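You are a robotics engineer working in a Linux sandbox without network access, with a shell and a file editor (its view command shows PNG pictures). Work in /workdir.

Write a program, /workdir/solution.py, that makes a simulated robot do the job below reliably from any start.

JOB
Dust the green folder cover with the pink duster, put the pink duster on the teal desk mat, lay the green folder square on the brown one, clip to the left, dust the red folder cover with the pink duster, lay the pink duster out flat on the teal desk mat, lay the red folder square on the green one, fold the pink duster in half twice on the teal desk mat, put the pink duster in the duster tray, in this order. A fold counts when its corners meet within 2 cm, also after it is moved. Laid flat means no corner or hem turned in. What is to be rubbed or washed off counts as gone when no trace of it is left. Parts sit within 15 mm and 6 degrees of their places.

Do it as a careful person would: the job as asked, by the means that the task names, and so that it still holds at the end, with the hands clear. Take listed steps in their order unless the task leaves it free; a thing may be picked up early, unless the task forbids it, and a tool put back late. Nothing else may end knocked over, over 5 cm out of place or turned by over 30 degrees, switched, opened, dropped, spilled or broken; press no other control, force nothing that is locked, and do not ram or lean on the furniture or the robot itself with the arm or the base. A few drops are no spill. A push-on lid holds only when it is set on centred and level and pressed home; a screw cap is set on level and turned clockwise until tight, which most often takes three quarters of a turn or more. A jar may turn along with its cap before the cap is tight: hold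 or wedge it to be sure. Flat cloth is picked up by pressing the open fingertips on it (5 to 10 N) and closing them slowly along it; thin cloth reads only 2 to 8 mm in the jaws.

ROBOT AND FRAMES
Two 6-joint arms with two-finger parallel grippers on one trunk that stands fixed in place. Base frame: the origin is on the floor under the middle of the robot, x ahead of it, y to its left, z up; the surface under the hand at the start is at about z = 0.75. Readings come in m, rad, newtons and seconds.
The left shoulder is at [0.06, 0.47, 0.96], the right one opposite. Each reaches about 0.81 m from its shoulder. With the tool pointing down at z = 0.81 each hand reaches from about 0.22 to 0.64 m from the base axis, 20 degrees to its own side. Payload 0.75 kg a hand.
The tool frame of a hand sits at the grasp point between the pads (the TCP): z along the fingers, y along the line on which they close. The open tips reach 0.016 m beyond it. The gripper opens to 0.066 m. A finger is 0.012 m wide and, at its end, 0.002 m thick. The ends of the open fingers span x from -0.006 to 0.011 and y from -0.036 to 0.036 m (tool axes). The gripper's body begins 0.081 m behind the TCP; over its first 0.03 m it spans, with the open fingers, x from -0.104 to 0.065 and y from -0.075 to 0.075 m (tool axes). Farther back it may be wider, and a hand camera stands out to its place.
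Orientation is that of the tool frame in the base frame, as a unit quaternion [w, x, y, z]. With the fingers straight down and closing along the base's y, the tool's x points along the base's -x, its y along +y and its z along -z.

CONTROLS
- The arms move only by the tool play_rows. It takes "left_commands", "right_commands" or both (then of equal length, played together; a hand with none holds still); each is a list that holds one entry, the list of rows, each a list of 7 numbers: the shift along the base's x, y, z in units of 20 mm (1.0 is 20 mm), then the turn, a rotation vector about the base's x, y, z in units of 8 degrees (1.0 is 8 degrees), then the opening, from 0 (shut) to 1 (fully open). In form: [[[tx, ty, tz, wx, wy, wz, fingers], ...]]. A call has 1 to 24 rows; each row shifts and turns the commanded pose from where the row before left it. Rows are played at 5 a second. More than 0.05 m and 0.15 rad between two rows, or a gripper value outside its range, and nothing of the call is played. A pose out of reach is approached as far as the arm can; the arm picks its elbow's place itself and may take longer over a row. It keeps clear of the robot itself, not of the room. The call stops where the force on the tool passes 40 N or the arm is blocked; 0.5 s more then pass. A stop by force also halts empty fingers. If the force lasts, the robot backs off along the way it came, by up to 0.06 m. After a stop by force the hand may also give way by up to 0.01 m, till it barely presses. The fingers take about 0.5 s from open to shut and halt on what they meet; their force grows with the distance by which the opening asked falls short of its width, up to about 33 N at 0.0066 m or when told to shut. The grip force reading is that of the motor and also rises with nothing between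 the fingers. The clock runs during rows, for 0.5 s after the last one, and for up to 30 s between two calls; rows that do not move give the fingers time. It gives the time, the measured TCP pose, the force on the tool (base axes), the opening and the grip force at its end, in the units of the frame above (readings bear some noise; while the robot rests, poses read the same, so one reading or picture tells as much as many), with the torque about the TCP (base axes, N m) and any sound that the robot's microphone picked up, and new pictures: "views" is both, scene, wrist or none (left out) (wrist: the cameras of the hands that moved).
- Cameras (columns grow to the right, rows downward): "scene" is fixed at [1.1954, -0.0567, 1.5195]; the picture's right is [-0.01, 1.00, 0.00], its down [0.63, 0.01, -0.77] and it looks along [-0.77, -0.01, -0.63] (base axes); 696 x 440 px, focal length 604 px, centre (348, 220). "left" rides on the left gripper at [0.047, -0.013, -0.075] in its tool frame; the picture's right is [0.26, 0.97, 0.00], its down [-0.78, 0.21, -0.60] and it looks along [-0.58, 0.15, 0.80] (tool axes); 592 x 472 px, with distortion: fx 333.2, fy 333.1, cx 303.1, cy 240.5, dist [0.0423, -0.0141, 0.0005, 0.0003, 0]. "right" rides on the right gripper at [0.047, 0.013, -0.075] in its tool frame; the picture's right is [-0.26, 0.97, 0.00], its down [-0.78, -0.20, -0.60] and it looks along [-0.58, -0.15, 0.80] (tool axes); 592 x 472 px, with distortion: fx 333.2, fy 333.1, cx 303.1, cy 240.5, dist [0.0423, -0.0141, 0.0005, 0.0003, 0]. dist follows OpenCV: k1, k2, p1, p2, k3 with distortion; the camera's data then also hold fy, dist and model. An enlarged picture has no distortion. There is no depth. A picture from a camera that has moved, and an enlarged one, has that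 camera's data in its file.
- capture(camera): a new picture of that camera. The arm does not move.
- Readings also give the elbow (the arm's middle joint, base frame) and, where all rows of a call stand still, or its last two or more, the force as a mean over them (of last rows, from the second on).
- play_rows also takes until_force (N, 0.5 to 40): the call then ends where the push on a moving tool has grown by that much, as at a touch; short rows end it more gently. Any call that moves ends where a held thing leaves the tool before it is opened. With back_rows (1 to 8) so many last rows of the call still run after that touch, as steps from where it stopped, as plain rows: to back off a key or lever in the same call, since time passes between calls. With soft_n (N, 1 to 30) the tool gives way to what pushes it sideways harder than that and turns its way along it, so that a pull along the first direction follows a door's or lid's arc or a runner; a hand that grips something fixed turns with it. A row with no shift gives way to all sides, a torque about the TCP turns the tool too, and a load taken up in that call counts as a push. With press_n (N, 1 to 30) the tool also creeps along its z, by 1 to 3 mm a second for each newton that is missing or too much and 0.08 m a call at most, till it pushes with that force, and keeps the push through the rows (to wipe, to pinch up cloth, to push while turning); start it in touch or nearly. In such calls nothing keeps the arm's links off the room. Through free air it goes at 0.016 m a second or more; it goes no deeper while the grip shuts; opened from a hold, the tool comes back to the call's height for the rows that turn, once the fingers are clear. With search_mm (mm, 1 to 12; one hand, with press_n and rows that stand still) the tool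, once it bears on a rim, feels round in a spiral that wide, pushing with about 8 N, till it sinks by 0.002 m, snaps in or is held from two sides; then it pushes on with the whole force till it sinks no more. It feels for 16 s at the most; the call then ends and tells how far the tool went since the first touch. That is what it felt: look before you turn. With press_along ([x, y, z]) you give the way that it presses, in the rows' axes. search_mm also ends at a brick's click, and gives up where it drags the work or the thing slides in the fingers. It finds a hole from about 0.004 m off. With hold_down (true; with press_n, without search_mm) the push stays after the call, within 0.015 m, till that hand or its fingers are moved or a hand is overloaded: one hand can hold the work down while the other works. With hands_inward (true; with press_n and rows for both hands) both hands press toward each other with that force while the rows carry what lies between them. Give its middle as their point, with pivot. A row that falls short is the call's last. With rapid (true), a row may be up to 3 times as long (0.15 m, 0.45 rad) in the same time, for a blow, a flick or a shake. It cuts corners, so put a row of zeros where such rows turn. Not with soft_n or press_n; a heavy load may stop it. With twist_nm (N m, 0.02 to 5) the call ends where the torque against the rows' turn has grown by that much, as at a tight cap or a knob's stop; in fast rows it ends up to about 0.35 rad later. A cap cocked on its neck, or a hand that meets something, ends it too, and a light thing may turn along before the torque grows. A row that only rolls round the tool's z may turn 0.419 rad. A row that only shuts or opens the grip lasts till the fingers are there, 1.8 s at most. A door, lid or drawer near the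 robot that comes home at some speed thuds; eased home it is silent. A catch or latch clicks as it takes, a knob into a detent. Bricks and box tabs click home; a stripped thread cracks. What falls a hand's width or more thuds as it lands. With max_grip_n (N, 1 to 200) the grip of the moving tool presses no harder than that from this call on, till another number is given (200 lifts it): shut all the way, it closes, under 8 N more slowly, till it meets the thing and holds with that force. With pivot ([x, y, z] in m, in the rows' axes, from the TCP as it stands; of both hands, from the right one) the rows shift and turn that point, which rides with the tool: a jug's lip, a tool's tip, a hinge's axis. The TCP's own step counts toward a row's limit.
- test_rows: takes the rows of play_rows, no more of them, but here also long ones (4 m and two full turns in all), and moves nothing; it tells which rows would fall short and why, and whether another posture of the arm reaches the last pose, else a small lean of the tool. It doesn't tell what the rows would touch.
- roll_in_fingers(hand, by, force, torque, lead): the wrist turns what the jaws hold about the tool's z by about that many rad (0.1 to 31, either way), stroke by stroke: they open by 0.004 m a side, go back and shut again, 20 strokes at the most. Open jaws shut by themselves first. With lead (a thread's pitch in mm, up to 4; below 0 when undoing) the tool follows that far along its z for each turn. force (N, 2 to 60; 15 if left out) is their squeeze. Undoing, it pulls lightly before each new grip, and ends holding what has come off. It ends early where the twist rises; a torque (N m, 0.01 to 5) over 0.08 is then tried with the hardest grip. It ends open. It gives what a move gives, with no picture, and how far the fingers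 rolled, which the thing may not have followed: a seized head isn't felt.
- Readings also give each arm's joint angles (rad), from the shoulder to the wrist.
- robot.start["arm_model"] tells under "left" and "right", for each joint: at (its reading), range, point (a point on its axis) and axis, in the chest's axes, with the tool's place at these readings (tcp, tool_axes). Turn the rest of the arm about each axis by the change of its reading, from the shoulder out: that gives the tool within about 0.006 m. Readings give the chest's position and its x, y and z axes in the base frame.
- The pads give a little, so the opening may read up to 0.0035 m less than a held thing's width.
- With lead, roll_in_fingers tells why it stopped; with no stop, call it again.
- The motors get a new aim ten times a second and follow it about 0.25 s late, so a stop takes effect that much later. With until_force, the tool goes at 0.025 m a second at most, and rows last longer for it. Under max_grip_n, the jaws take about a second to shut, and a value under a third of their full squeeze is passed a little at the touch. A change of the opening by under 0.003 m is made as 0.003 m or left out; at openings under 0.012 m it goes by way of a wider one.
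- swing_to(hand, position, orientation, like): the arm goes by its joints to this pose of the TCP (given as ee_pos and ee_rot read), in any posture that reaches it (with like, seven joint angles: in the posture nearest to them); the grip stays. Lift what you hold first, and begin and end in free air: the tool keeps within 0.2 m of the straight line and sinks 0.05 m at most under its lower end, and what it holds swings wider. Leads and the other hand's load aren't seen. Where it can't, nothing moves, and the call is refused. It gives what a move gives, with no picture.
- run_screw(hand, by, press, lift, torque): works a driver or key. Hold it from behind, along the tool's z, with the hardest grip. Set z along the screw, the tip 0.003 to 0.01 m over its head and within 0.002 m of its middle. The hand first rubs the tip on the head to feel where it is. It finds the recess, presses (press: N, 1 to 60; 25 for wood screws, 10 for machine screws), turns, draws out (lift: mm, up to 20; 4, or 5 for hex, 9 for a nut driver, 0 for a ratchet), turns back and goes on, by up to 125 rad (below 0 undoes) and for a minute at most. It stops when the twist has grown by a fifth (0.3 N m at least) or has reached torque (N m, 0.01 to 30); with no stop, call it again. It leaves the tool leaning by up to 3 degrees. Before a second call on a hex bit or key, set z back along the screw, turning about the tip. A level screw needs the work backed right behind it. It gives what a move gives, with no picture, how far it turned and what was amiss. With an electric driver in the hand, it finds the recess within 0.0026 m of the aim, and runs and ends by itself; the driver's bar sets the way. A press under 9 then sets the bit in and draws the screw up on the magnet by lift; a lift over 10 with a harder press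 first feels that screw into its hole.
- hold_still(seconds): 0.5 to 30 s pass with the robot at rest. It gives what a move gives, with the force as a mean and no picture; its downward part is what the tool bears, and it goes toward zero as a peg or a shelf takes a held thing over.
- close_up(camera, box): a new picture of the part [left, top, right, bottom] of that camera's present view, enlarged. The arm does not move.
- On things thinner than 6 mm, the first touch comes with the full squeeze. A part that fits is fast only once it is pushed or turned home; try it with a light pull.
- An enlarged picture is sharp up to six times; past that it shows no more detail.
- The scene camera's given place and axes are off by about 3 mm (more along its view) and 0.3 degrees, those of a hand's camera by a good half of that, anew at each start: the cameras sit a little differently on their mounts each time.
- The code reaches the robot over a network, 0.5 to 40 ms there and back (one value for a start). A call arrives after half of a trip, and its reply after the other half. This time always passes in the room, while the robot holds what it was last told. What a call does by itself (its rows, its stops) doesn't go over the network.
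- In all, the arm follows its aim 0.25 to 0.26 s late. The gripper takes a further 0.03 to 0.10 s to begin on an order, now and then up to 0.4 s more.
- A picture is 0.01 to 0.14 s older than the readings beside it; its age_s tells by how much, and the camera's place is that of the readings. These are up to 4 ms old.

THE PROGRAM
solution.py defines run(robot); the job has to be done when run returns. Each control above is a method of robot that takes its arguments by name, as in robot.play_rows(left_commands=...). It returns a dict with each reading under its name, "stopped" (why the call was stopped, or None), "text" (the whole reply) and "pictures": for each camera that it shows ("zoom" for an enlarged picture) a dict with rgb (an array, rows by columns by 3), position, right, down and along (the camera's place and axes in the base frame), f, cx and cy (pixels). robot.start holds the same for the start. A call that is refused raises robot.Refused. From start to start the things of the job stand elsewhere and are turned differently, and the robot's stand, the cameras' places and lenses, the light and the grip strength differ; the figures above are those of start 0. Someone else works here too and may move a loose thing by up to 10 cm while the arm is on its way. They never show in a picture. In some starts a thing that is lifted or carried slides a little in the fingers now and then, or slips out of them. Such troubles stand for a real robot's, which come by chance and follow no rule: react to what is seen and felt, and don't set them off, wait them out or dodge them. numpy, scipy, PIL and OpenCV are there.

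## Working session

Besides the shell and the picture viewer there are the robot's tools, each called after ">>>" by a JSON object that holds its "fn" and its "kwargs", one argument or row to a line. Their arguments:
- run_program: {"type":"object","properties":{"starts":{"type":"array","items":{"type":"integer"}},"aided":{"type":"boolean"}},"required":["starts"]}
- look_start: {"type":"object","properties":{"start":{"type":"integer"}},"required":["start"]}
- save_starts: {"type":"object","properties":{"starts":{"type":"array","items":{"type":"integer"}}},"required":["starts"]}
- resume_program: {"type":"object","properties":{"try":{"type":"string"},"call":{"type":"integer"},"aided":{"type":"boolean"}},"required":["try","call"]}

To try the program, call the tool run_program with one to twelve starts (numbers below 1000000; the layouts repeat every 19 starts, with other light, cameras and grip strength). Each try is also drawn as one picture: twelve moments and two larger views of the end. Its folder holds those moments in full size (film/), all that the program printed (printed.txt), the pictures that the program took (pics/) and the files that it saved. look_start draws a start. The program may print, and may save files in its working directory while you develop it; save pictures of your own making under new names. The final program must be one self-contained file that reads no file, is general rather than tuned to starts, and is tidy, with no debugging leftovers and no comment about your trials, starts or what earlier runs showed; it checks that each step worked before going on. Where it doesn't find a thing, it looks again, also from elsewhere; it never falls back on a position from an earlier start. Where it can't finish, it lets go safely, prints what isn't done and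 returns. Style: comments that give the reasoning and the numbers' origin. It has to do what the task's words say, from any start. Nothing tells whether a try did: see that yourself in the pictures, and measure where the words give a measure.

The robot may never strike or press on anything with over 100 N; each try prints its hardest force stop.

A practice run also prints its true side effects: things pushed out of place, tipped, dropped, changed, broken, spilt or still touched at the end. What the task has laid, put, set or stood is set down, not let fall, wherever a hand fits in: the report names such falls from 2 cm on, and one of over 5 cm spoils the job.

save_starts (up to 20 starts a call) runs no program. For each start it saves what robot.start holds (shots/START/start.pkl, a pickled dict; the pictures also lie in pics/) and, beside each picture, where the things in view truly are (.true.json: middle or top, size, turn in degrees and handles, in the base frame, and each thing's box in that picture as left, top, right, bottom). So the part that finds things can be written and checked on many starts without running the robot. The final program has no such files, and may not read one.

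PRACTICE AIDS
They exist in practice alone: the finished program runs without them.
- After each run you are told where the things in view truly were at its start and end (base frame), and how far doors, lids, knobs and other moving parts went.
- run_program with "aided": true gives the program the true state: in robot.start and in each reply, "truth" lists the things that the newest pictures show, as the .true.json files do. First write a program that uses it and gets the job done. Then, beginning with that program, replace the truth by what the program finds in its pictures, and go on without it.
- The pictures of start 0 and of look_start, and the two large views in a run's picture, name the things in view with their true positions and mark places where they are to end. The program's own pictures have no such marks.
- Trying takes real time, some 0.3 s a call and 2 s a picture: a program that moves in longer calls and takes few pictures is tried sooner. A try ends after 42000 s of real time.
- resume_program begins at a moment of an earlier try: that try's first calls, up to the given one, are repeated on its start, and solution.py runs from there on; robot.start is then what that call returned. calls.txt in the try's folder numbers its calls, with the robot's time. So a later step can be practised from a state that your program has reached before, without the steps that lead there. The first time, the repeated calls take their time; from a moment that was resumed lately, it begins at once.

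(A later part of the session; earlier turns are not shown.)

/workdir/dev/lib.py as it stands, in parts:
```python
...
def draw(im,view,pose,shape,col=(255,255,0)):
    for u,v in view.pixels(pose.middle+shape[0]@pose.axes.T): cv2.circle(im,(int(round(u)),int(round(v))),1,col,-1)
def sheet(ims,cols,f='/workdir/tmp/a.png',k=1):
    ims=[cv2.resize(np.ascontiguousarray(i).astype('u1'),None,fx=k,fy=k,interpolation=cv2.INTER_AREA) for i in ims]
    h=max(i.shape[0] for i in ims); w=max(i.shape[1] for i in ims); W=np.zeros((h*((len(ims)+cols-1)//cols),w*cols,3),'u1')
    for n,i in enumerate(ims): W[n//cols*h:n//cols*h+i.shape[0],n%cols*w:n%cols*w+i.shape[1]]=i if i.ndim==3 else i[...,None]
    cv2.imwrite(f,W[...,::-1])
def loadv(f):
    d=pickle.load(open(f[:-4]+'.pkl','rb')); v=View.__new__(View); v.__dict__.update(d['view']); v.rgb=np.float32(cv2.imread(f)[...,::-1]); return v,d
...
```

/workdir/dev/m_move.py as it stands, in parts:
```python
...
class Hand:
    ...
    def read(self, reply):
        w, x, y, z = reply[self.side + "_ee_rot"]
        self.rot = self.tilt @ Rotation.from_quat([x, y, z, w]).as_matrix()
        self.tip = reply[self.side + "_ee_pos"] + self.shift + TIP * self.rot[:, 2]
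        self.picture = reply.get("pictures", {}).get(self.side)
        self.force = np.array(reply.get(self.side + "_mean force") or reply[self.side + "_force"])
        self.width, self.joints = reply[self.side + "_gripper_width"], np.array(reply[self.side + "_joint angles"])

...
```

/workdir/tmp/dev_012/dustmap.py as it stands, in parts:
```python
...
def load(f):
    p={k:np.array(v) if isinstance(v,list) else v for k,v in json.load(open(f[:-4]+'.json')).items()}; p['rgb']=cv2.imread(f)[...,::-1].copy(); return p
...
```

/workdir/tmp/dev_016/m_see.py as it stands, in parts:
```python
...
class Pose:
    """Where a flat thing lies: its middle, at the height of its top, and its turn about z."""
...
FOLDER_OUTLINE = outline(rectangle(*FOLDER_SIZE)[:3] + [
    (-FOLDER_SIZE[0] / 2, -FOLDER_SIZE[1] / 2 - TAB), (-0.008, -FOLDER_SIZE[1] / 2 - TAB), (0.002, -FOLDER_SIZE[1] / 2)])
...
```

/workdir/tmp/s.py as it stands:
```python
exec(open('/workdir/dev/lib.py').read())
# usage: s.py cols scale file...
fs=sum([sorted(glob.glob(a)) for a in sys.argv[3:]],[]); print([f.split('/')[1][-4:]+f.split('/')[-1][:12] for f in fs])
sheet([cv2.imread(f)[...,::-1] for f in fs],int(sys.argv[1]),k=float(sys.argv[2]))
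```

```bash
cd /workdir; ls runs/017_start2026/v02[0-9]*png runs/017_start2015/v02[0-9]*png runs/017_start2028/v02[0-9]*png runs/017_start2030/v0[12][0-9]*png | tr '\n' ' '; python tmp/s.py 4 0.68 'runs/017_start2026/v019*.png' 'runs/017_start2026/v02[0-2]*.png' 'runs/017_start2015/v02[0-3]*.png' 'runs/017_start2028/v*raised*.png' 'runs/017_start2030/v*raised*.png'
```

```text
runs/017_start2015/v020_raised_scene.png runs/017_start2015/v021_carried_scene.png runs/017_start2015/v022_lowered_scene.png runs/017_start2015/v023_square_scene.png runs/017_start2015/v024_square_scene.png runs/017_start2015/v025_square_scene.png runs/017_start2015/v026_square_scene.png runs/017_start2015/v027_square_scene.png runs/017_start2015/v028_laid_scene.png runs/017_start2015/v029_wrist_left.png runs/017_start2026/v020_raised_scene.png runs/017_start2026/v021_carried_scene.png runs/017_start2026/v022_lowered_scene.png runs/017_start2026/v023_square_scene.png runs/017_start2026/v024_square_scene.png runs/017_start2026/v025_square_scene.png runs/017_start2026/v026_square_scene.png runs/017_start2026/v027_square_scene.png runs/017_start2026/v028_square_scene.png runs/017_start2026/v029_laid_scene.png runs/017_start2028/v020_cover_scene.png runs/017_start2028/v021_laid_scene.png runs/017_start2028/v022_wrist_left.png runs/017_start2028/v023_wrist_right.png runs/017_start2028/v024_laid_scene.png runs/017_start2028/v025_slid_scene.png runs/017_start2028/v026_raised_scene.png runs/017_start2028/v027_raised_scene.png runs/017_start2028/v028_slid_scene.png runs/017_start2028/v029_raised_scene.png runs/017_start2030/v010_lowered_scene.png runs/017_start2030/v011_square_scene.png runs/017_start2030/v012_square_scene.png runs/017_start2030/v013_square_scene.png runs/017_start2030/v014_square_scene.png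 runs/017_start2030/v015_wrist_left.png runs/017_start2030/v016_wrist_right.png runs/017_start2030/v017_cover_scene.png runs/017_start2030/v018_cover_scene.png runs/017_start2030/v019_cover_scene.png runs/017_start2030/v020_laid_scene.png runs/017_start2030/v021_slid_scene.png runs/017_start2030/v022_raised_scene.png runs/017_start2030/v023_slid_scene.png runs/017_start2030/v024_raised_scene.png runs/017_start2030/v025_slid_scene.png runs/017_start2030/v026_raised_scene.png runs/017_start2030/v027_slid_scene.png runs/017_start2030/v028_raised_scene.png ['2026v019_slid_sc', '2026v020_raised_', '2026v021_carried', '2026v022_lowered', '2015v020_raised_', '2015v021_carried', '2015v022_lowered', '2015v023_square_', '2028v008_raised_', '2028v026_raised_', '2028v027_raised_', '2028v029_raised_', '2028v031_raised_', '2030v008_raised_', '2030v022_raised_', '2030v024_raised_', '2030v026_raised_', '2030v028_raised_']
```

View /workdir/tmp/a.png

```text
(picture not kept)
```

```bash
cd /workdir; python tmp/s.py 3 0.9 'runs/017_start2026/v02[2-7]*.png'; grep -n -i "moved\|someone\|push" runs/017_start2026/printed.txt | head; awk '/put:1349/{n++} n==2' runs/017_start2026/trace.txt | head -24 | cut -c1-130
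```

```text
['2026v022_lowered', '2026v023_square_', '2026v024_square_', '2026v025_square_', '2026v026_square_', '2026v027_square_']
put:1349 t=439.2 r [475 -626 909] e=[-4 5 -10] ln=58 F=[1 0 -8] w=57.1 g=0  
park:650 t=444.6 r [159 -225 1026] e=[-1 -5 6] ln=1 F=[0 -6 -3] w=66.0 g=0  
# moved? green [0 -1 0] 0.35
## find from_scene red [388 -428 806] -50.2 0.84
# spine -3
push:1250 t=448.8 r [440 -567 848] e=[-2 -2 7] ln=1 F=[1 1 2] w=0.0 g=18  
push:1251 t=449.9 r [441 -567 819] e=[-3 -4 7] ln=1 F=[1 -1 3] w=0.0 g=19  
push:1252 t=451.2 r [442 -566 807] e=[-3 -5 14] ln=0 F=[-5 -1 16] w=0.0 g=19  heard: thud
push:1255 t=453.3 r [362 -627 843] e=[-3 2 3] ln=1 F=[7 -3 -2] w=0.0 g=18  
push:1256 t=454.5 r [366 -630 821] e=[-2 1 9] ln=1 F=[1 1 4] w=0.0 g=19  
push:1257 t=455.6 r [367 -626 802] e=[-6 -1 7] ln=0 F=[-3 2 3] w=0.0 g=18  
push:1259 t=456.6 r [379 -616 800] e=[-8 0 7] ln=0 F=[-7 2 1] w=0.0 g=19  
push:1262 t=458.7 r [528 -499 798] e=[-10 -8 4] ln=1 F=[-13 -3 6] w=0.0 g=18  
push:1263 t=459.7 r [535 -489 799] e=[-9 -9 2] ln=0 F=[-8 -2 1] w=0.0 g=18  
push:1264 t=461.4 r [514 -499 907] e=[-7 1 -10] ln=1 F=[1 1 -3] w=0.0 g=18  
park:650 t=464.6 r [159 -225 1024] e=[-1 -5 4] ln=2 F=[-1 -5 -4] w=66.0 g=0  
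## find from_scene red [437 -343 806] -14.6 0.98
# spine 0
push:1250 t=467.6 r [350 -275 851] e=[-5 -1 10] ln=2 F=[0 2 3] w=0.0 g=20  
push:1251 t=468.8 r [356 -275 817] e=[-3 -3 9] ln=0 F=[1 0 3] w=0.0 g=21  
push:1252 t=469.9 r [357 -273 801] e=[0 -3 10] ln=1 F=[2 -1 4] w=0.0 g=20  
push:1255 t=472.1 r [376 -185 845] e=[-4 -8 5] ln=1 F=[-6 -6 0] w=0.0 g=20  
push:1256 t=473.4 r [379 -175 811] e=[-4 -7 6] ln=0 F=[-4 -3 2] w=0.0 g=20  
push:1257 t=474.3 r [377 -178 800] e=[-5 -1 8] ln=1 F=[0 1 3] w=0.0 g=20  
```

View /workdir/tmp/a.png

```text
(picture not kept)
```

```bash
cd /workdir
cat > tmp/g.py <<'E'
exec(open('/workdir/dev/lib.py').read())
ims=[]
for n in ('012','021','022','023','024','027'):
    v,d=loadv(glob.glob(f'runs/017_start2015/v{n}*.png')[0]); im=v.rgb.copy()
    draw(im,v,Pose(.475,-.410,.792,np.radians(.3)),FOLDER_OUTLINE); ims.append(im)
sheet(ims,3,k=.9)
E
python tmp/g.py; grep -n 'find.*\(green\|brown\)' runs/017_start2015/trace.txt | tail -12
```

```text
98:## find from_scene green [442 272 813] 4.3 0.8
158:## find from_scene green [442 272 813] 4.5 0.8
173:## find from_scene brown [479 -431 778] 0.8 0.87
174:## find from_scene green [442 272 813] 4.5 0.8
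189:## find from_scene green [451 247 813] 6.2 0.83
190:## find from_scene brown [479 -431 778] 0.8 0.86
201:## find follow brown [479 -414 778] 0.8 0.68
208:## find from_scene green [470 -492 792] 8.4 0.97
221:## find from_scene green [475 -410 792] 0.3 0.88
416:## find from_scene green [475 -410 792] 0.3 0.87
426:## find follow green [476 -389 792] 0.2 0.68
433:## find follow green [476 -401 792] 0.4 0.53
```

View /workdir/tmp/a.png

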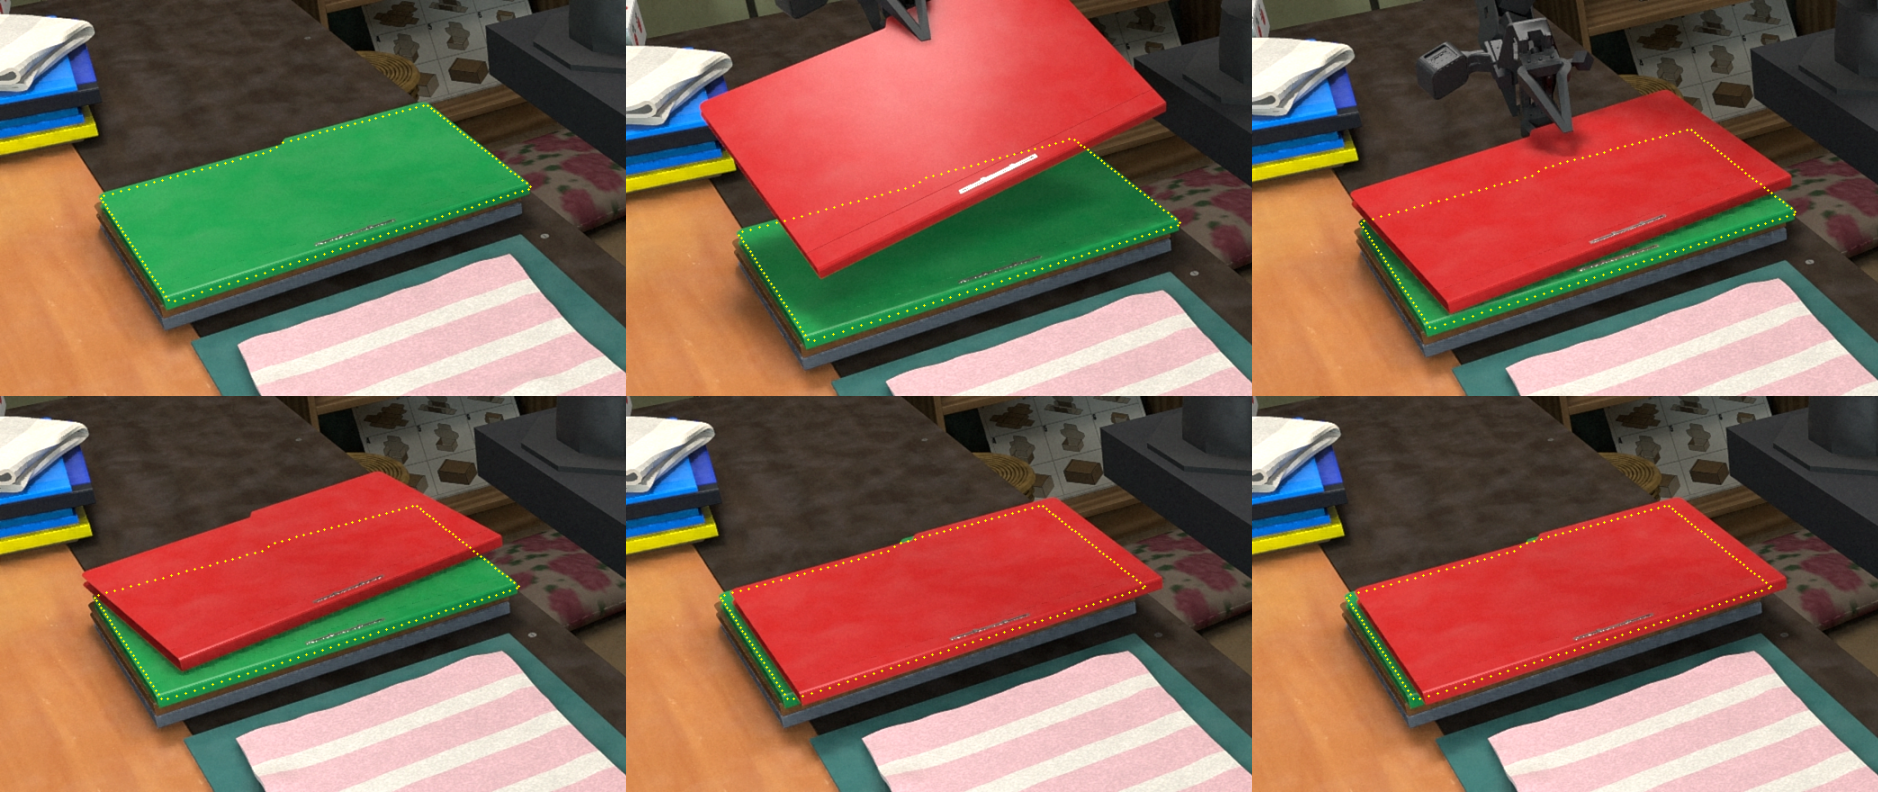

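```bash
cd /workdir
grep -H "the held\|left the tool" runs/01[2-7]_*/trace.txt | cut -c6-170 | sed 's/trace.txt://' | head -40; echo; echo carries: $(grep -h "^carry_over\|^carry\b" runs/01[5-7]_*/trace.txt | wc -l); echo; grep -h "^put:1341\|^put:134[2-8]" runs/017*/trace.txt | cut -c1-90
```

```text
012_start0/pinch:621 t=18.9 l [376 44 784] e=[0 0 0] ln=9 F=[4 -6 0] w=2.6 g=33 stopped in row 4 (right hand): the held thing left the tool; the commanded 
012_start0/pinch:621 t=18.9 r [371 -219 792] e=[0 0 0] ln=8 F=[0 -2 -1] w=0.0 g=0 stopped in row 4 (right hand): the held thing left the tool; the commande
012_start0/pinch:621 t=43.0 r [377 -212 798] e=[0 0 0] ln=8 F=[1 2 0] w=0.0 g=23 stopped in row 4 (right hand): the held thing left the tool; the commanded
012_start0/pinch:621 t=57.7 r [379 -215 799] e=[0 0 0] ln=8 F=[2 2 1] w=0.0 g=5 stopped in row 4 (right hand): the held thing left the tool; the commanded 
012_start0/pinch:621 t=117.7 r [376 -217 797] e=[0 0 0] ln=8 F=[0 -1 -1] w=0.0 g=26 stopped in row 4 (right hand): the held thing left the tool; the comman
012_start0/pinch:621 t=132.6 r [381 -208 798] e=[0 0 0] ln=8 F=[1 2 0] w=0.0 g=14 stopped in row 4 (right hand): the held thing left the tool; the commande
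012_start0/pinch:621 t=147.2 r [379 -212 798] e=[0 0 0] ln=8 F=[3 2 0] w=0.0 g=9 stopped in row 4 (right hand): the held thing left the tool; the commanded
012_start0/pinch:621 t=222.6 r [375 -216 795] e=[0 0 0] ln=8 F=[2 3 0] w=0.0 g=23 stopped in row 4 (right hand): the held thing left the tool; the commande
012_start0/pinch:621 t=246.8 r [377 -210 799] e=[0 0 0] ln=8 F=[2 2 0] w=0.0 g=19 stopped in row 4 (right hand): the held thing left the tool; the commande
012_start10/pinch:615 t=12.7 l [310 -128 761] e=[0 0 0] ln=20 F=[-1 1 8] w=9.0 g=2 stopped in row 7 (left hand): the held thing left the tool; the commande
012_start10/pinch:615 t=12.7 r [319 -375 756] e=[0 0 0] ln=9 F=[-1 -1 10] w=9.7 g=8 stopped in row 7 (left hand): the held thing left the tool; the command
012_start3/pinch:615 t=118.9 l [307 -18 758] e=[0 0 0] ln=9 F=[0 0 8] w=15.3 g=5 stopped in row 6 (right hand): the held thing left the tool; the commanded
012_start3/pinch:615 t=118.9 r [315 -271 758] e=[0 0 0] ln=9 F=[-1 0 9] w=15.3 g=4 stopped in row 6 (right hand): the held thing left the tool; the command
012_start6/pick_folde:759 t=29.8 r [372 67 831] e=[0 0 0] ln=58 F=[0 0 0] w=22.3 g=27 stopped in row 2 (right hand): the held thing left the tool; the comm
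012_start9/pinch:621 t=232.6 r [330 -62 792] e=[0 0 0] ln=6 F=[1 1 0] w=0.0 g=8 stopped in row 4 (right hand): the held thing left the tool; the commanded 
015_start1143/pinch:783 t=184.1 l [308 -23 757] e=[0 0 0] ln=9 F=[-1 2 8] w=15.7 g=4  stopped in row 6 (left hand): the held thing left the tool; the comma
015_start1143/pinch:783 t=184.1 r [317 -275 758] e=[0 0 0] ln=9 F=[0 0 8] w=14.6 g=3  stopped in row 6 (left hand): the held thing left the tool; the comma
016_start1904/pinch:823 t=588.6 l [302 -58 763] e=[0 0 0] ln=9 F=[0 -2 9] w=8.7 g=4  stopped in row 7 (right hand): the held thing left the tool; the comma
016_start1904/pinch:823 t=588.6 r [298 -316 760] e=[0 0 0] ln=9 F=[-1 -1 9] w=6.2 g=5  stopped in row 7 (right hand): the held thing left the tool; the com
016_start1910/pinch:823 t=687.8 l [319 -121 761] e=[0 0 0] ln=18 F=[-4 10 8] w=7.4 g=7  stopped in row 7 (left hand): the held thing left the tool; the com
016_start1910/pinch:823 t=687.8 r [325 -376 758] e=[0 0 0] ln=9 F=[-1 -1 10] w=10.2 g=11  stopped in row 7 (left hand): the held thing left the tool; the c
017_start2016/pinch:835 t=203.2 l [361 44 763] e=[0 0 0] ln=9 F=[-4 6 9] w=9.5 g=10  stopped in row 7 (right hand): the held thing left the tool; the comma
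017_start2016/pinch:835 t=203.2 r [349 -210 757] e=[0 0 0] ln=9 F=[-1 0 9] w=8.0 g=2  stopped in row 7 (right hand): the held thing left the tool; the comm
017_start2017/pinch:835 t=417.6 l [306 -29 758] e=[0 0 0] ln=10 F=[-3 8 8] w=7.9 g=1  stopped in row 7 (right hand): the held thing left the tool; the comm
017_start2017/pinch:835 t=417.6 r [318 -273 756] e=[0 0 0] ln=9 F=[-1 -1 9] w=8.3 g=1  stopped in row 7 (right hand): the held thing left the tool; the com
017_start2021/pinch:835 t=256.7 l [350 44 758] e=[0 0 0] ln=9 F=[-2 5 9] w=15.4 g=3  stopped in row 6 (left hand): the held thing left the tool; the comman
017_start2021/pinch:835 t=256.7 r [350 -213 756] e=[0 0 0] ln=9 F=[-2 -1 9] w=15.7 g=0  stopped in row 6 (left hand): the held thing left the tool; the com
017_start2024/pinch:835 t=13.8 l [308 -125 758] e=[0 0 0] ln=18 F=[0 1 7] w=11.6 g=0  stopped in row 7 (left hand): the held thing left the tool; the comma
017_start2024/pinch:835 t=13.8 r [318 -376 759] e=[0 0 0] ln=9 F=[0 -1 9] w=9.1 g=11  stopped in row 7 (left hand): the held thing left the tool; the comma
017_start2024/pinch:835 t=240.4 l [315 -113 758] e=[0 0 0] ln=16 F=[-1 1 8] w=7.7 g=9  stopped in row 7 (right hand): the held thing left the tool; the com
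017_start2024/pinch:835 t=240.4 r [318 -367 758] e=[0 0 0] ln=9 F=[-2 0 8] w=8.2 g=0  stopped in row 7 (right hand): the held thing left the tool; the comm
017_start2024/pinch:835 t=259.1 l [314 -119 758] e=[0 0 0] ln=17 F=[-2 3 9] w=11.6 g=0  stopped in row 7 (left hand): the held thing left the tool; the com
017_start2024/pinch:835 t=259.1 r [319 -370 758] e=[0 0 0] ln=9 F=[-2 0 9] w=8.2 g=2  stopped in row 7 (left hand): the held thing left the tool; the comma
017_start2028/carry_over:1323 t=530.5 r [404 -187 936] e=[0 0 0] ln=69 F=[-3 0 0] w=0.0 g=19  stopped in row 9 (right hand): the held thing left the tool; 

carries: 22

put:1341 t=181.5 r [468 -552 811] e=[-3 0 20] ln=59 F=[-7 -1 20] w=53.4 g=0  
put:1341 t=400.1 r [463 -530 824] e=[-3 -1 20] ln=59 F=[-7 -3 22] w=53.4 g=0  
put:1341 t=239.7 r [415 -620 794] e=[-1 -2 4] ln=57 F=[3 -3 0] w=57.1 g=2  
put:1345 t=240.4 r [415 -618 789] e=[-2 -1 6] ln=57 F=[-1 0 4] w=56.8 g=0  
put:1341 t=481.6 r [420 -627 808] e=[1 2 3] ln=55 F=[3 -4 1] w=57.8 g=1  
put:1345 t=482.3 r [420 -627 803] e=[0 2 4] ln=55 F=[-2 1 3] w=57.1 g=0  
put:1345 t=483.0 r [420 -627 796] e=[1 2 5] ln=55 F=[1 -1 2] w=57.1 g=0  
put:1341 t=188.7 r [467 -562 797] e=[-2 -3 5] ln=57 F=[2 -2 0] w=57.1 g=1  
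put:1341 t=441.8 r [458 -564 812] e=[-5 0 1] ln=57 F=[2 -1 2] w=57.6 g=1  
put:1341 t=202.0 r [413 -716 790] e=[1 4 1] ln=56 F=[5 -6 -2] w=56.8 g=0  
put:1345 t=202.7 r [413 -716 787] e=[1 3 5] ln=55 F=[0 -1 2] w=56.8 g=0  
put:1345 t=203.4 r [412 -715 780] e=[0 4 6] ln=55 F=[-7 9 4] w=56.8 g=0  
put:1345 t=204.1 r [412 -716 779] e=[0 4 12] ln=55 F=[-10 8 11] w=55.7 g=0  
put:1341 t=487.0 r [414 -717 804] e=[2 1 -2] ln=56 F=[6 -8 -3] w=57.1 g=0  
put:1345 t=487.7 r [416 -718 802] e=[3 0 3] ln=55 F=[-2 1 3] w=57.1 g=0  
put:1345 t=488.4 r [415 -717 796] e=[3 1 4] ln=55 F=[-4 4 3] w=57.1 g=0  
put:1345 t=489.2 r [415 -716 788] e=[2 1 3] ln=55 F=[-6 6 3] w=57.1 g=0  
put:1341 t=183.3 r [468 -561 793] e=[0 -3 11] ln=57 F=[1 -4 7] w=56.3 g=0  
put:1345 t=184.1 r [468 -561 793] e=[0 -4 18] ln=57 F=[-4 -1 16] w=55.4 g=0  
put:1341 t=397.6 r [466 -555 806] e=[2 -3 8] ln=57 F=[0 0 2] w=57.4 g=0  
put:1345 t=398.4 r [467 -554 804] e=[2 -3 13] ln=57 F=[-5 3 11] w=58.7 g=3  
put:1341 t=208.5 r [474 -567 795] e=[-2 -4 9] ln=57 F=[2 -1 2] w=56.8 g=0  
put:1345 t=209.2 r [473 -567 789] e=[-3 -3 10] ln=57 F=[-1 1 3] w=56.8 g=0  
put:1345 t=210.0 r [471 -566 781] e=[-5 -2 9] ln=57 F=[-3 1 4] w=56.8 g=0  
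put:1345 t=210.7 r [471 -565 777] e=[-5 -2 11] ln=57 F=[-8 3 9] w=56.0 g=0  
put:1341 t=436.6 r [476 -574 811] e=[-3 -3 8] ln=57 F=[1 -1 2] w=57.1 g=2  
put:1341 t=206.9 r [523 -573 795] e=[1 1 1] ln=57 F=[2 -2 2] w=57.5 g=0  
put:1345 t=207.6 r [522 -573 787] e=[0 1 0] ln=57 F=[1 0 1] w=57.5 g=0  
put:1345 t=208.3 r [522 -573 784] e=[0 2 4] ln=57 F=[-4 0 9] w=56.7 g=0  
put:1341 t=503.9 r [513 -568 813] e=[-2 -1 3] ln=56 F=[2 -2 2] w=57.0 g=0  
put:1341 t=190.7 r [425 -668 793] e=[-4 -1 2] ln=57 F=[2 -4 1] w=56.4 g=0  
put:1345 t=191.4 r [425 -668 789] e=[-4 -1 5] ln=57 F=[0 -2 2] w=56.4 g=0  
put:1345 t=192.1 r [424 -667 781] e=[-5 0 4] ln=57 F=[-2 2 3] w=56.4 g=0  
put:1345 t=192.8 r [423 -666 773] e=[-6 1 3] ln=57 F=[-2 4 4] w=56.4 g=0  
put:1341 t=212.2 r [419 -572 796] e=[0 -3 6] ln=57 F=[1 -3 2] w=56.7 g=0  heard: thud
put:1341 t=217.8 r [471 -562 794] e=[-1 2 7] ln=57 F=[1 -1 3] w=57.4 g=0  
put:1345 t=218.6 r [470 -561 786] e=[-3 2 6] ln=57 F=[-3 1 5] w=57.1 g=0  
put:1345 t=219.3 r [469 -562 786] e=[-3 1 13] ln=58 F=[-8 2 15] w=55.1 g=0  
put:1341 t=507.7 r [473 -565 809] e=[-1 1 6] ln=57 F=[1 -1 3] w=57.4 g=0  
put:1345 t=508.4 r [472 -563 802] e=[-2 2 5] ln=57 F=[0 -2 3] w=57.4 g=0  
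put:1345 t=509.2 r [472 -563 795] e=[-3 2 6] ln=57 F=[-1 0 3] w=57.4 g=0  
put:1345 t=509.9 r [471 -563 792] e=[-3 2 10] ln=57 F=[-5 2 11] w=58.6 g=3  
```

```bash
cd /workdir; grep -h "^pick:1306" runs/017*/trace.txt | cut -c1-90; python - <<'E'
import json
for t in json.load(open('shots/0/pics/000_scene.true.json'))['things']:
    if any(k in t['name'] for k in ('folder','tray','duster','mat')): print(json.dumps(t)[:700])
E
awk '/### lay the red folder/{f++} f>=2' runs/017_start2030/trace.txt | grep "find from_scene red\|pick:1306\|pick:1313\|slide_out:1289\|push:126[23]" | cut -c1-100 | head -24
```

```text
pick:1306 t=165.0 r [453 152 803] e=[4 -7 -1] ln=56 F=[-9 -12 7] w=59.7 g=1  
pick:1306 t=384.7 r [446 160 789] e=[8 -10 -1] ln=56 F=[-8 -16 12] w=59.7 g=0  
pick:1306 t=224.8 r [433 98 794] e=[-2 -6 -6] ln=55 F=[-10 -12 3] w=59.7 g=0  
pick:1306 t=466.2 r [427 117 783] e=[0 -4 -8] ln=56 F=[-9 -11 4] w=60.1 g=0  
pick:1306 t=174.0 r [441 122 795] e=[-3 -6 -5] ln=55 F=[-7 -9 3] w=59.8 g=0  
pick:1306 t=426.9 r [439 133 783] e=[-4 -5 -9] ln=55 F=[-8 -10 4] w=60.1 g=0  
pick:1306 t=187.0 r [370 -9 796] e=[3 -5 3] ln=55 F=[-4 -6 4] w=59.5 g=0 q4=2.0 
pick:1306 t=471.6 r [370 9 784] e=[6 -7 0] ln=56 F=[-6 -9 5] w=59.9 g=0 q4=2.1 
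pick:1306 t=167.8 r [508 116 802] e=[1 -4 3] ln=60 F=[1 2 2] w=60.0 g=0  
pick:1306 t=382.4 r [509 131 789] e=[2 -6 0] ln=60 F=[2 2 2] w=60.0 g=0  
pick:1306 t=193.4 r [481 132 796] e=[-2 -9 -3] ln=56 F=[-10 -10 6] w=60.1 g=0  
pick:1306 t=421.3 r [485 141 784] e=[-2 -7 -4] ln=61 F=[-5 -6 5] w=60.1 g=0  
pick:1306 t=192.2 r [499 122 799] e=[2 -3 -10] ln=58 F=[-8 -7 5] w=59.9 g=0  
pick:1306 t=489.2 r [498 129 788] e=[1 0 -3] ln=61 F=[2 3 1] w=59.9 g=0  
pick:1306 t=175.7 r [423 44 796] e=[-3 -6 -6] ln=55 F=[-7 -8 4] w=59.8 g=0  
pick:1306 t=523.0 r [399 61 782] e=[0 -8 -2] ln=55 F=[-7 -9 4] w=59.8 g=0 q4=1.7 
pick:1306 t=547.5 r [415 -189 783] e=[-2 -2 2] ln=55 F=[-5 -3 4] w=59.8 g=0 q4=1.8 
pick:1306 t=593.5 r [416 -189 781] e=[-1 -3 2] ln=55 F=[-5 -2 6] w=59.2 g=0 q4=1.7 
pick:1306 t=639.6 r [415 -190 782] e=[-2 -4 2] ln=55 F=[-3 -3 5] w=58.1 g=0 q4=1.7 
pick:1306 t=197.0 r [409 156 795] e=[0 -8 -10] ln=55 F=[-8 -11 4] w=59.6 g=0  
pick:1306 t=495.0 r [421 173 781] e=[2 -9 -8] ln=55 F=[-9 -12 6] w=59.6 g=0  
pick:1306 t=541.0 r [422 180 781] e=[2 -11 -9] ln=55 F=[-9 -12 5] w=59.0 g=0  
pick:1306 t=586.6 r [421 186 780] e=[1 -10 -9] ln=58 F=[-6 -9 7] w=59.2 g=0  
pick:1306 t=633.8 r [418 185 781] e=[2 -10 -8] ln=56 F=[-8 -12 5] w=58.8 g=0  
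pick:1306 t=202.5 r [477 142 796] e=[-2 -6 -7] ln=56 F=[-9 -10 4] w=60.0 g=0  
pick:1306 t=492.5 r [481 143 783] e=[0 -6 -4] ln=58 F=[-6 -9 6] w=60.0 g=0  
{"name": "pink duster", "centre": [0.499, -0.087, 0.759], "corners": [[0.633, -0.233, 0.757], [0.633, 0.045, 0.757], [0.365, 0.058, 0.758], [0.364, -0.234, 0.757]], "top_z": 0.778, "own_corners": [[0.365, 0.058, 0.758], [0.364, -0.234, 0.757], [0.633, -0.233, 0.757], [0.633, 0.045, 0.757]], "lies_open": 0.99, "box": [241, 256, 425, 381]}
{"name": "green folder cover", "centre": [0.439, 0.236, 0.812], "handles": [[0.35, 0.131, 0.812]], "moves": "turns", "axis": [-1.0, 0.03, 0.0], "pivot": [0.447, 0.343, 0.813], "now": -0.0, "shut_open": [0.0, 182.0], "box": [454, 201, 628, 356]}
{"name": "teal desk mat", "top": [0.499, -0.087, 0.754], "size": [0.37, 0.33], "yaw": -90.0}
{"name": "green folder", "centre": [0.444, 0.249, 0.806], "size": [0.233, 0.365, 0.014], "yaw": -92.0, "tilt": 0, "foot_top_z": [0.799, 0.813], "box": [454, 203, 643, 362]}
{"name": "red folder cover", "centre": [0.44, 0.264, 0.798], "handles": [[0.349, 0.161, 0.798]], "moves": "turns", "axis": [-1.0, 0.05, 0.0], "pivot": [0.45, 0.371, 0.799], "now": -0.0, "shut_open": [0.0, 182.0], "box": [550, 210, 643, 364]}
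{"name": "red folder", "centre": [0.446, 0.277, 0.792], "size": [0.233, 0.365, 0.014], "yaw": -93.0, "tilt": 0, "foot_top_z": [0.785, 0.799], "box": [496, 210, 658, 370]}
{"name": "teal desk mat", "centre": [0.499, -0.087, 0.752], "size": [0.37, 0.33, 0.004], "yaw": -90.0, "tilt": 0, "foot_top_z": [0.75, 0.754], "box": [212, 249, 461, 400]}
## find from_scene red [441 275 799] -4.8 0.99
slide_out:1289 t=514.8 r [382 165 787] e=[3 -11 -7] ln=55 F=[-6 -10 6] w=65.1 g=0  
push:1263 t=524.9 l [452 390 795] e=[-5 5 -6] ln=0 F=[-8 4 2] w=65.7 g=0  
## find from_scene red [441 274 799] -4.9 0.98
pick:1306 t=541.0 r [422 180 781] e=[2 -11 -9] ln=55 F=[-9 -12 5] w=59.0 g=0  
pick:1313 t=544.6 r [420 199 859] e=[0 -8 -24] ln=68 F=[4 5 -4] w=1.3 g=32  
## find from_scene red [442 279 799] -5.1 0.99
slide_out:1289 t=560.6 r [384 171 790] e=[2 -10 -6] ln=55 F=[-6 -10 5] w=65.1 g=0  
push:1263 t=570.4 l [449 395 793] e=[-7 7 -4] ln=0 F=[-6 2 4] w=65.5 g=0  
## find from_scene red [443 278 799] -5.2 0.99
pick:1306 t=586.6 r [421 186 780] e=[1 -10 -9] ln=58 F=[-6 -9 7] w=59.2 g=0  
pick:1313 t=590.2 r [419 205 858] e=[-3 -5 -25] ln=67 F=[0 1 -2] w=1.5 g=32  
## find from_scene red [444 288 799] -5.6 0.98
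slide_out:1289 t=606.6 r [384 178 789] e=[3 -11 -5] ln=55 F=[-6 -10 5] w=64.9 g=0  
push:1262 t=616.2 l [454 402 794] e=[-4 8 -4] ln=0 F=[1 3 5] w=65.5 g=0  
push:1263 t=616.9 l [452 395 794] e=[-6 10 -5] ln=0 F=[-4 3 2] w=65.7 g=0  
## find from_scene red [441 278 799] -6.2 0.98
pick:1306 t=633.8 r [418 185 781] e=[2 -10 -8] ln=56 F=[-8 -12 5] w=58.8 g=0  
pick:1313 t=637.7 r [418 207 858] e=[0 -5 -24] ln=67 F=[0 0 -3] w=1.3 g=33  
```

```bash
cd /workdir
grep -H "laid short" runs/017*/trace.txt | cut -c15-130 | sed 's/trace.txt:# at laid//' | awk '{split($2,a,"="); if (a[2]>7) print}'; ls runs/017_start2017/v*laid*png runs/017_start2031/v*laid*png runs/017_start2028/v*laid*png; python tmp/s.py 4 0.68 'runs/017_start2017/v*laid*.png' 'runs/017_start2031/v*laid*.png' 'runs/017_start2028/v*laid*.png'
```

```text
2016/ short=31 filled=0.87 [356 55] [346 -237] [614 -244] [624 22]
2016/ short=28 filled=0.88 [358 57] [345 -236] [612 -246] [622 23]
2016/ short=35 filled=0.87 [357 46] [344 -235] [612 -247] [625 15]
2016/ short=22 filled=0.86 [358 60] [342 -232] [610 -246] [625 29]
2016/ short=36 filled=0.88 [356 55] [343 -233] [610 -245] [624 15]
2016/ short=32 filled=0.88 [358 57] [344 -234] [611 -244] [627 21]
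2016/ short=41 filled=0.87 [358 52] [343 -235] [610 -243] [626 13]
2016/ short=29 filled=0.88 [358 60] [344 -233] [609 -244] [626 24]
2016/ short=32 filled=0.87 [357 58] [346 -236] [612 -245] [625 20]
2016/ short=35 filled=0.88 [356 54] [346 -237] [613 -247] [624 14]
2016/ short=35 filled=0.87 [357 54] [347 -239] [612 -244] [625 18]
2016/ short=37 filled=0.88 [357 55] [345 -235] [610 -245] [624 14]
2016/ short=33 filled=0.87 [360 55] [346 -236] [612 -247] [628 16]
2016/ short=45 filled=0.87 [356 53] [346 -234] [613 -240] [625 12]
2016/ short=39 filled=0.88 [355 56] [346 -236] [613 -242] [623 16]
2016/ short=38 filled=0.87 [357 55] [346 -235] [612 -244] [625 15]
2017/ short=22 filled=0.99 [300 -3] [308 -304] [570 -286] [548 -3]
2017/ short=23 filled=1.03 [289 -8] [308 -297] [578 -287] [535 7]
2021/ short=105 filled=0.99 [348 72] [351 -228] [617 -232] [620 -40]
2021/ short=99 filled=0.99 [348 65] [353 -236] [619 -232] [620 -35]
2021/ short=99 filled=1.00 [348 63] [353 -237] [618 -234] [619 -36]
2021/ short=100 filled=0.99 [350 65] [349 -234] [615 -237] [620 -40]
2021/ short=104 filled=0.98 [350 67] [351 -232] [617 -234] [620 -41]
2021/ short=103 filled=0.99 [350 68] [348 -232] [614 -234] [619 -40]
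2021/ short=103 filled=0.99 [348 67] [350 -233] [615 -236] [619 -42]
2021/ short=91 filled=0.98 [347 64] [351 -234] [615 -234] [619 -28]
2021/ short=95 filled=0.99 [347 66] [350 -234] [613 -232] [618 -30]
2021/ short=100 filled=0.99 [348 67] [349 -233] [616 -232] [619 -35]
2021/ short=98 filled=0.99 [350 69] [349 -230] [616 -233] [619 -34]
2021/ short=96 filled=1.00 [350 65] [350 -233] [616 -233] [620 -33]
2021/ short=104 filled=0.99 [348 70] [351 -229] [617 -228] [619 -35]
2021/ short=97 filled=1.00 [347 64] [351 -236] [616 -232] [618 -32]
2021/ short=91 filled=1.00 [348 60] [350 -239] [616 -235] [618 -29]
2021/ short=94 filled=0.99 [353 68] [349 -233] [615 -237] [621 -34]
2024/ short=11 filled=1.02 [304 -95] [309 -394] [580 -380] [562 -81]
2024/ short=10 filled=1.02 [303 -95] [309 -394] [580 -380] [562 -81]
2028/ short=15 filled=1.00 [298 -49] [303 -331] [571 -332] [565 -33]
2031/ short=22 filled=1.01 [372 56] [366 -240] [635 -245] [630 33]
runs/017_start2017/v006_laid_scene.png
runs/017_start2017/v009_laid_scene.png
runs/017_start2017/v021_laid_scene.png
runs/017_start2017/v024_laid_scene.png
runs/017_start2017/v032_laid_scene.png
runs/017_start2028/v006_laid_scene.png
runs/017_start2028/v021_laid_scene.png
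runs/017_start2028/v024_laid_scene.png
runs/017_start2031/v006_laid_scene.png
runs/017_start2031/v009_laid_scene.png
runs/017_start2031/v024_laid_scene.png
runs/017_start2031/v034_laid_scene.png
['2017v006_laid_sc', '2017v009_laid_sc', '2017v021_laid_sc', '2017v024_laid_sc', '2017v032_laid_sc', '2031v006_laid_sc', '2031v009_laid_sc', '2031v024_laid_sc', '2031v034_laid_sc', '2028v006_laid_sc', '2028v021_laid_sc', '2028v024_laid_sc']
```

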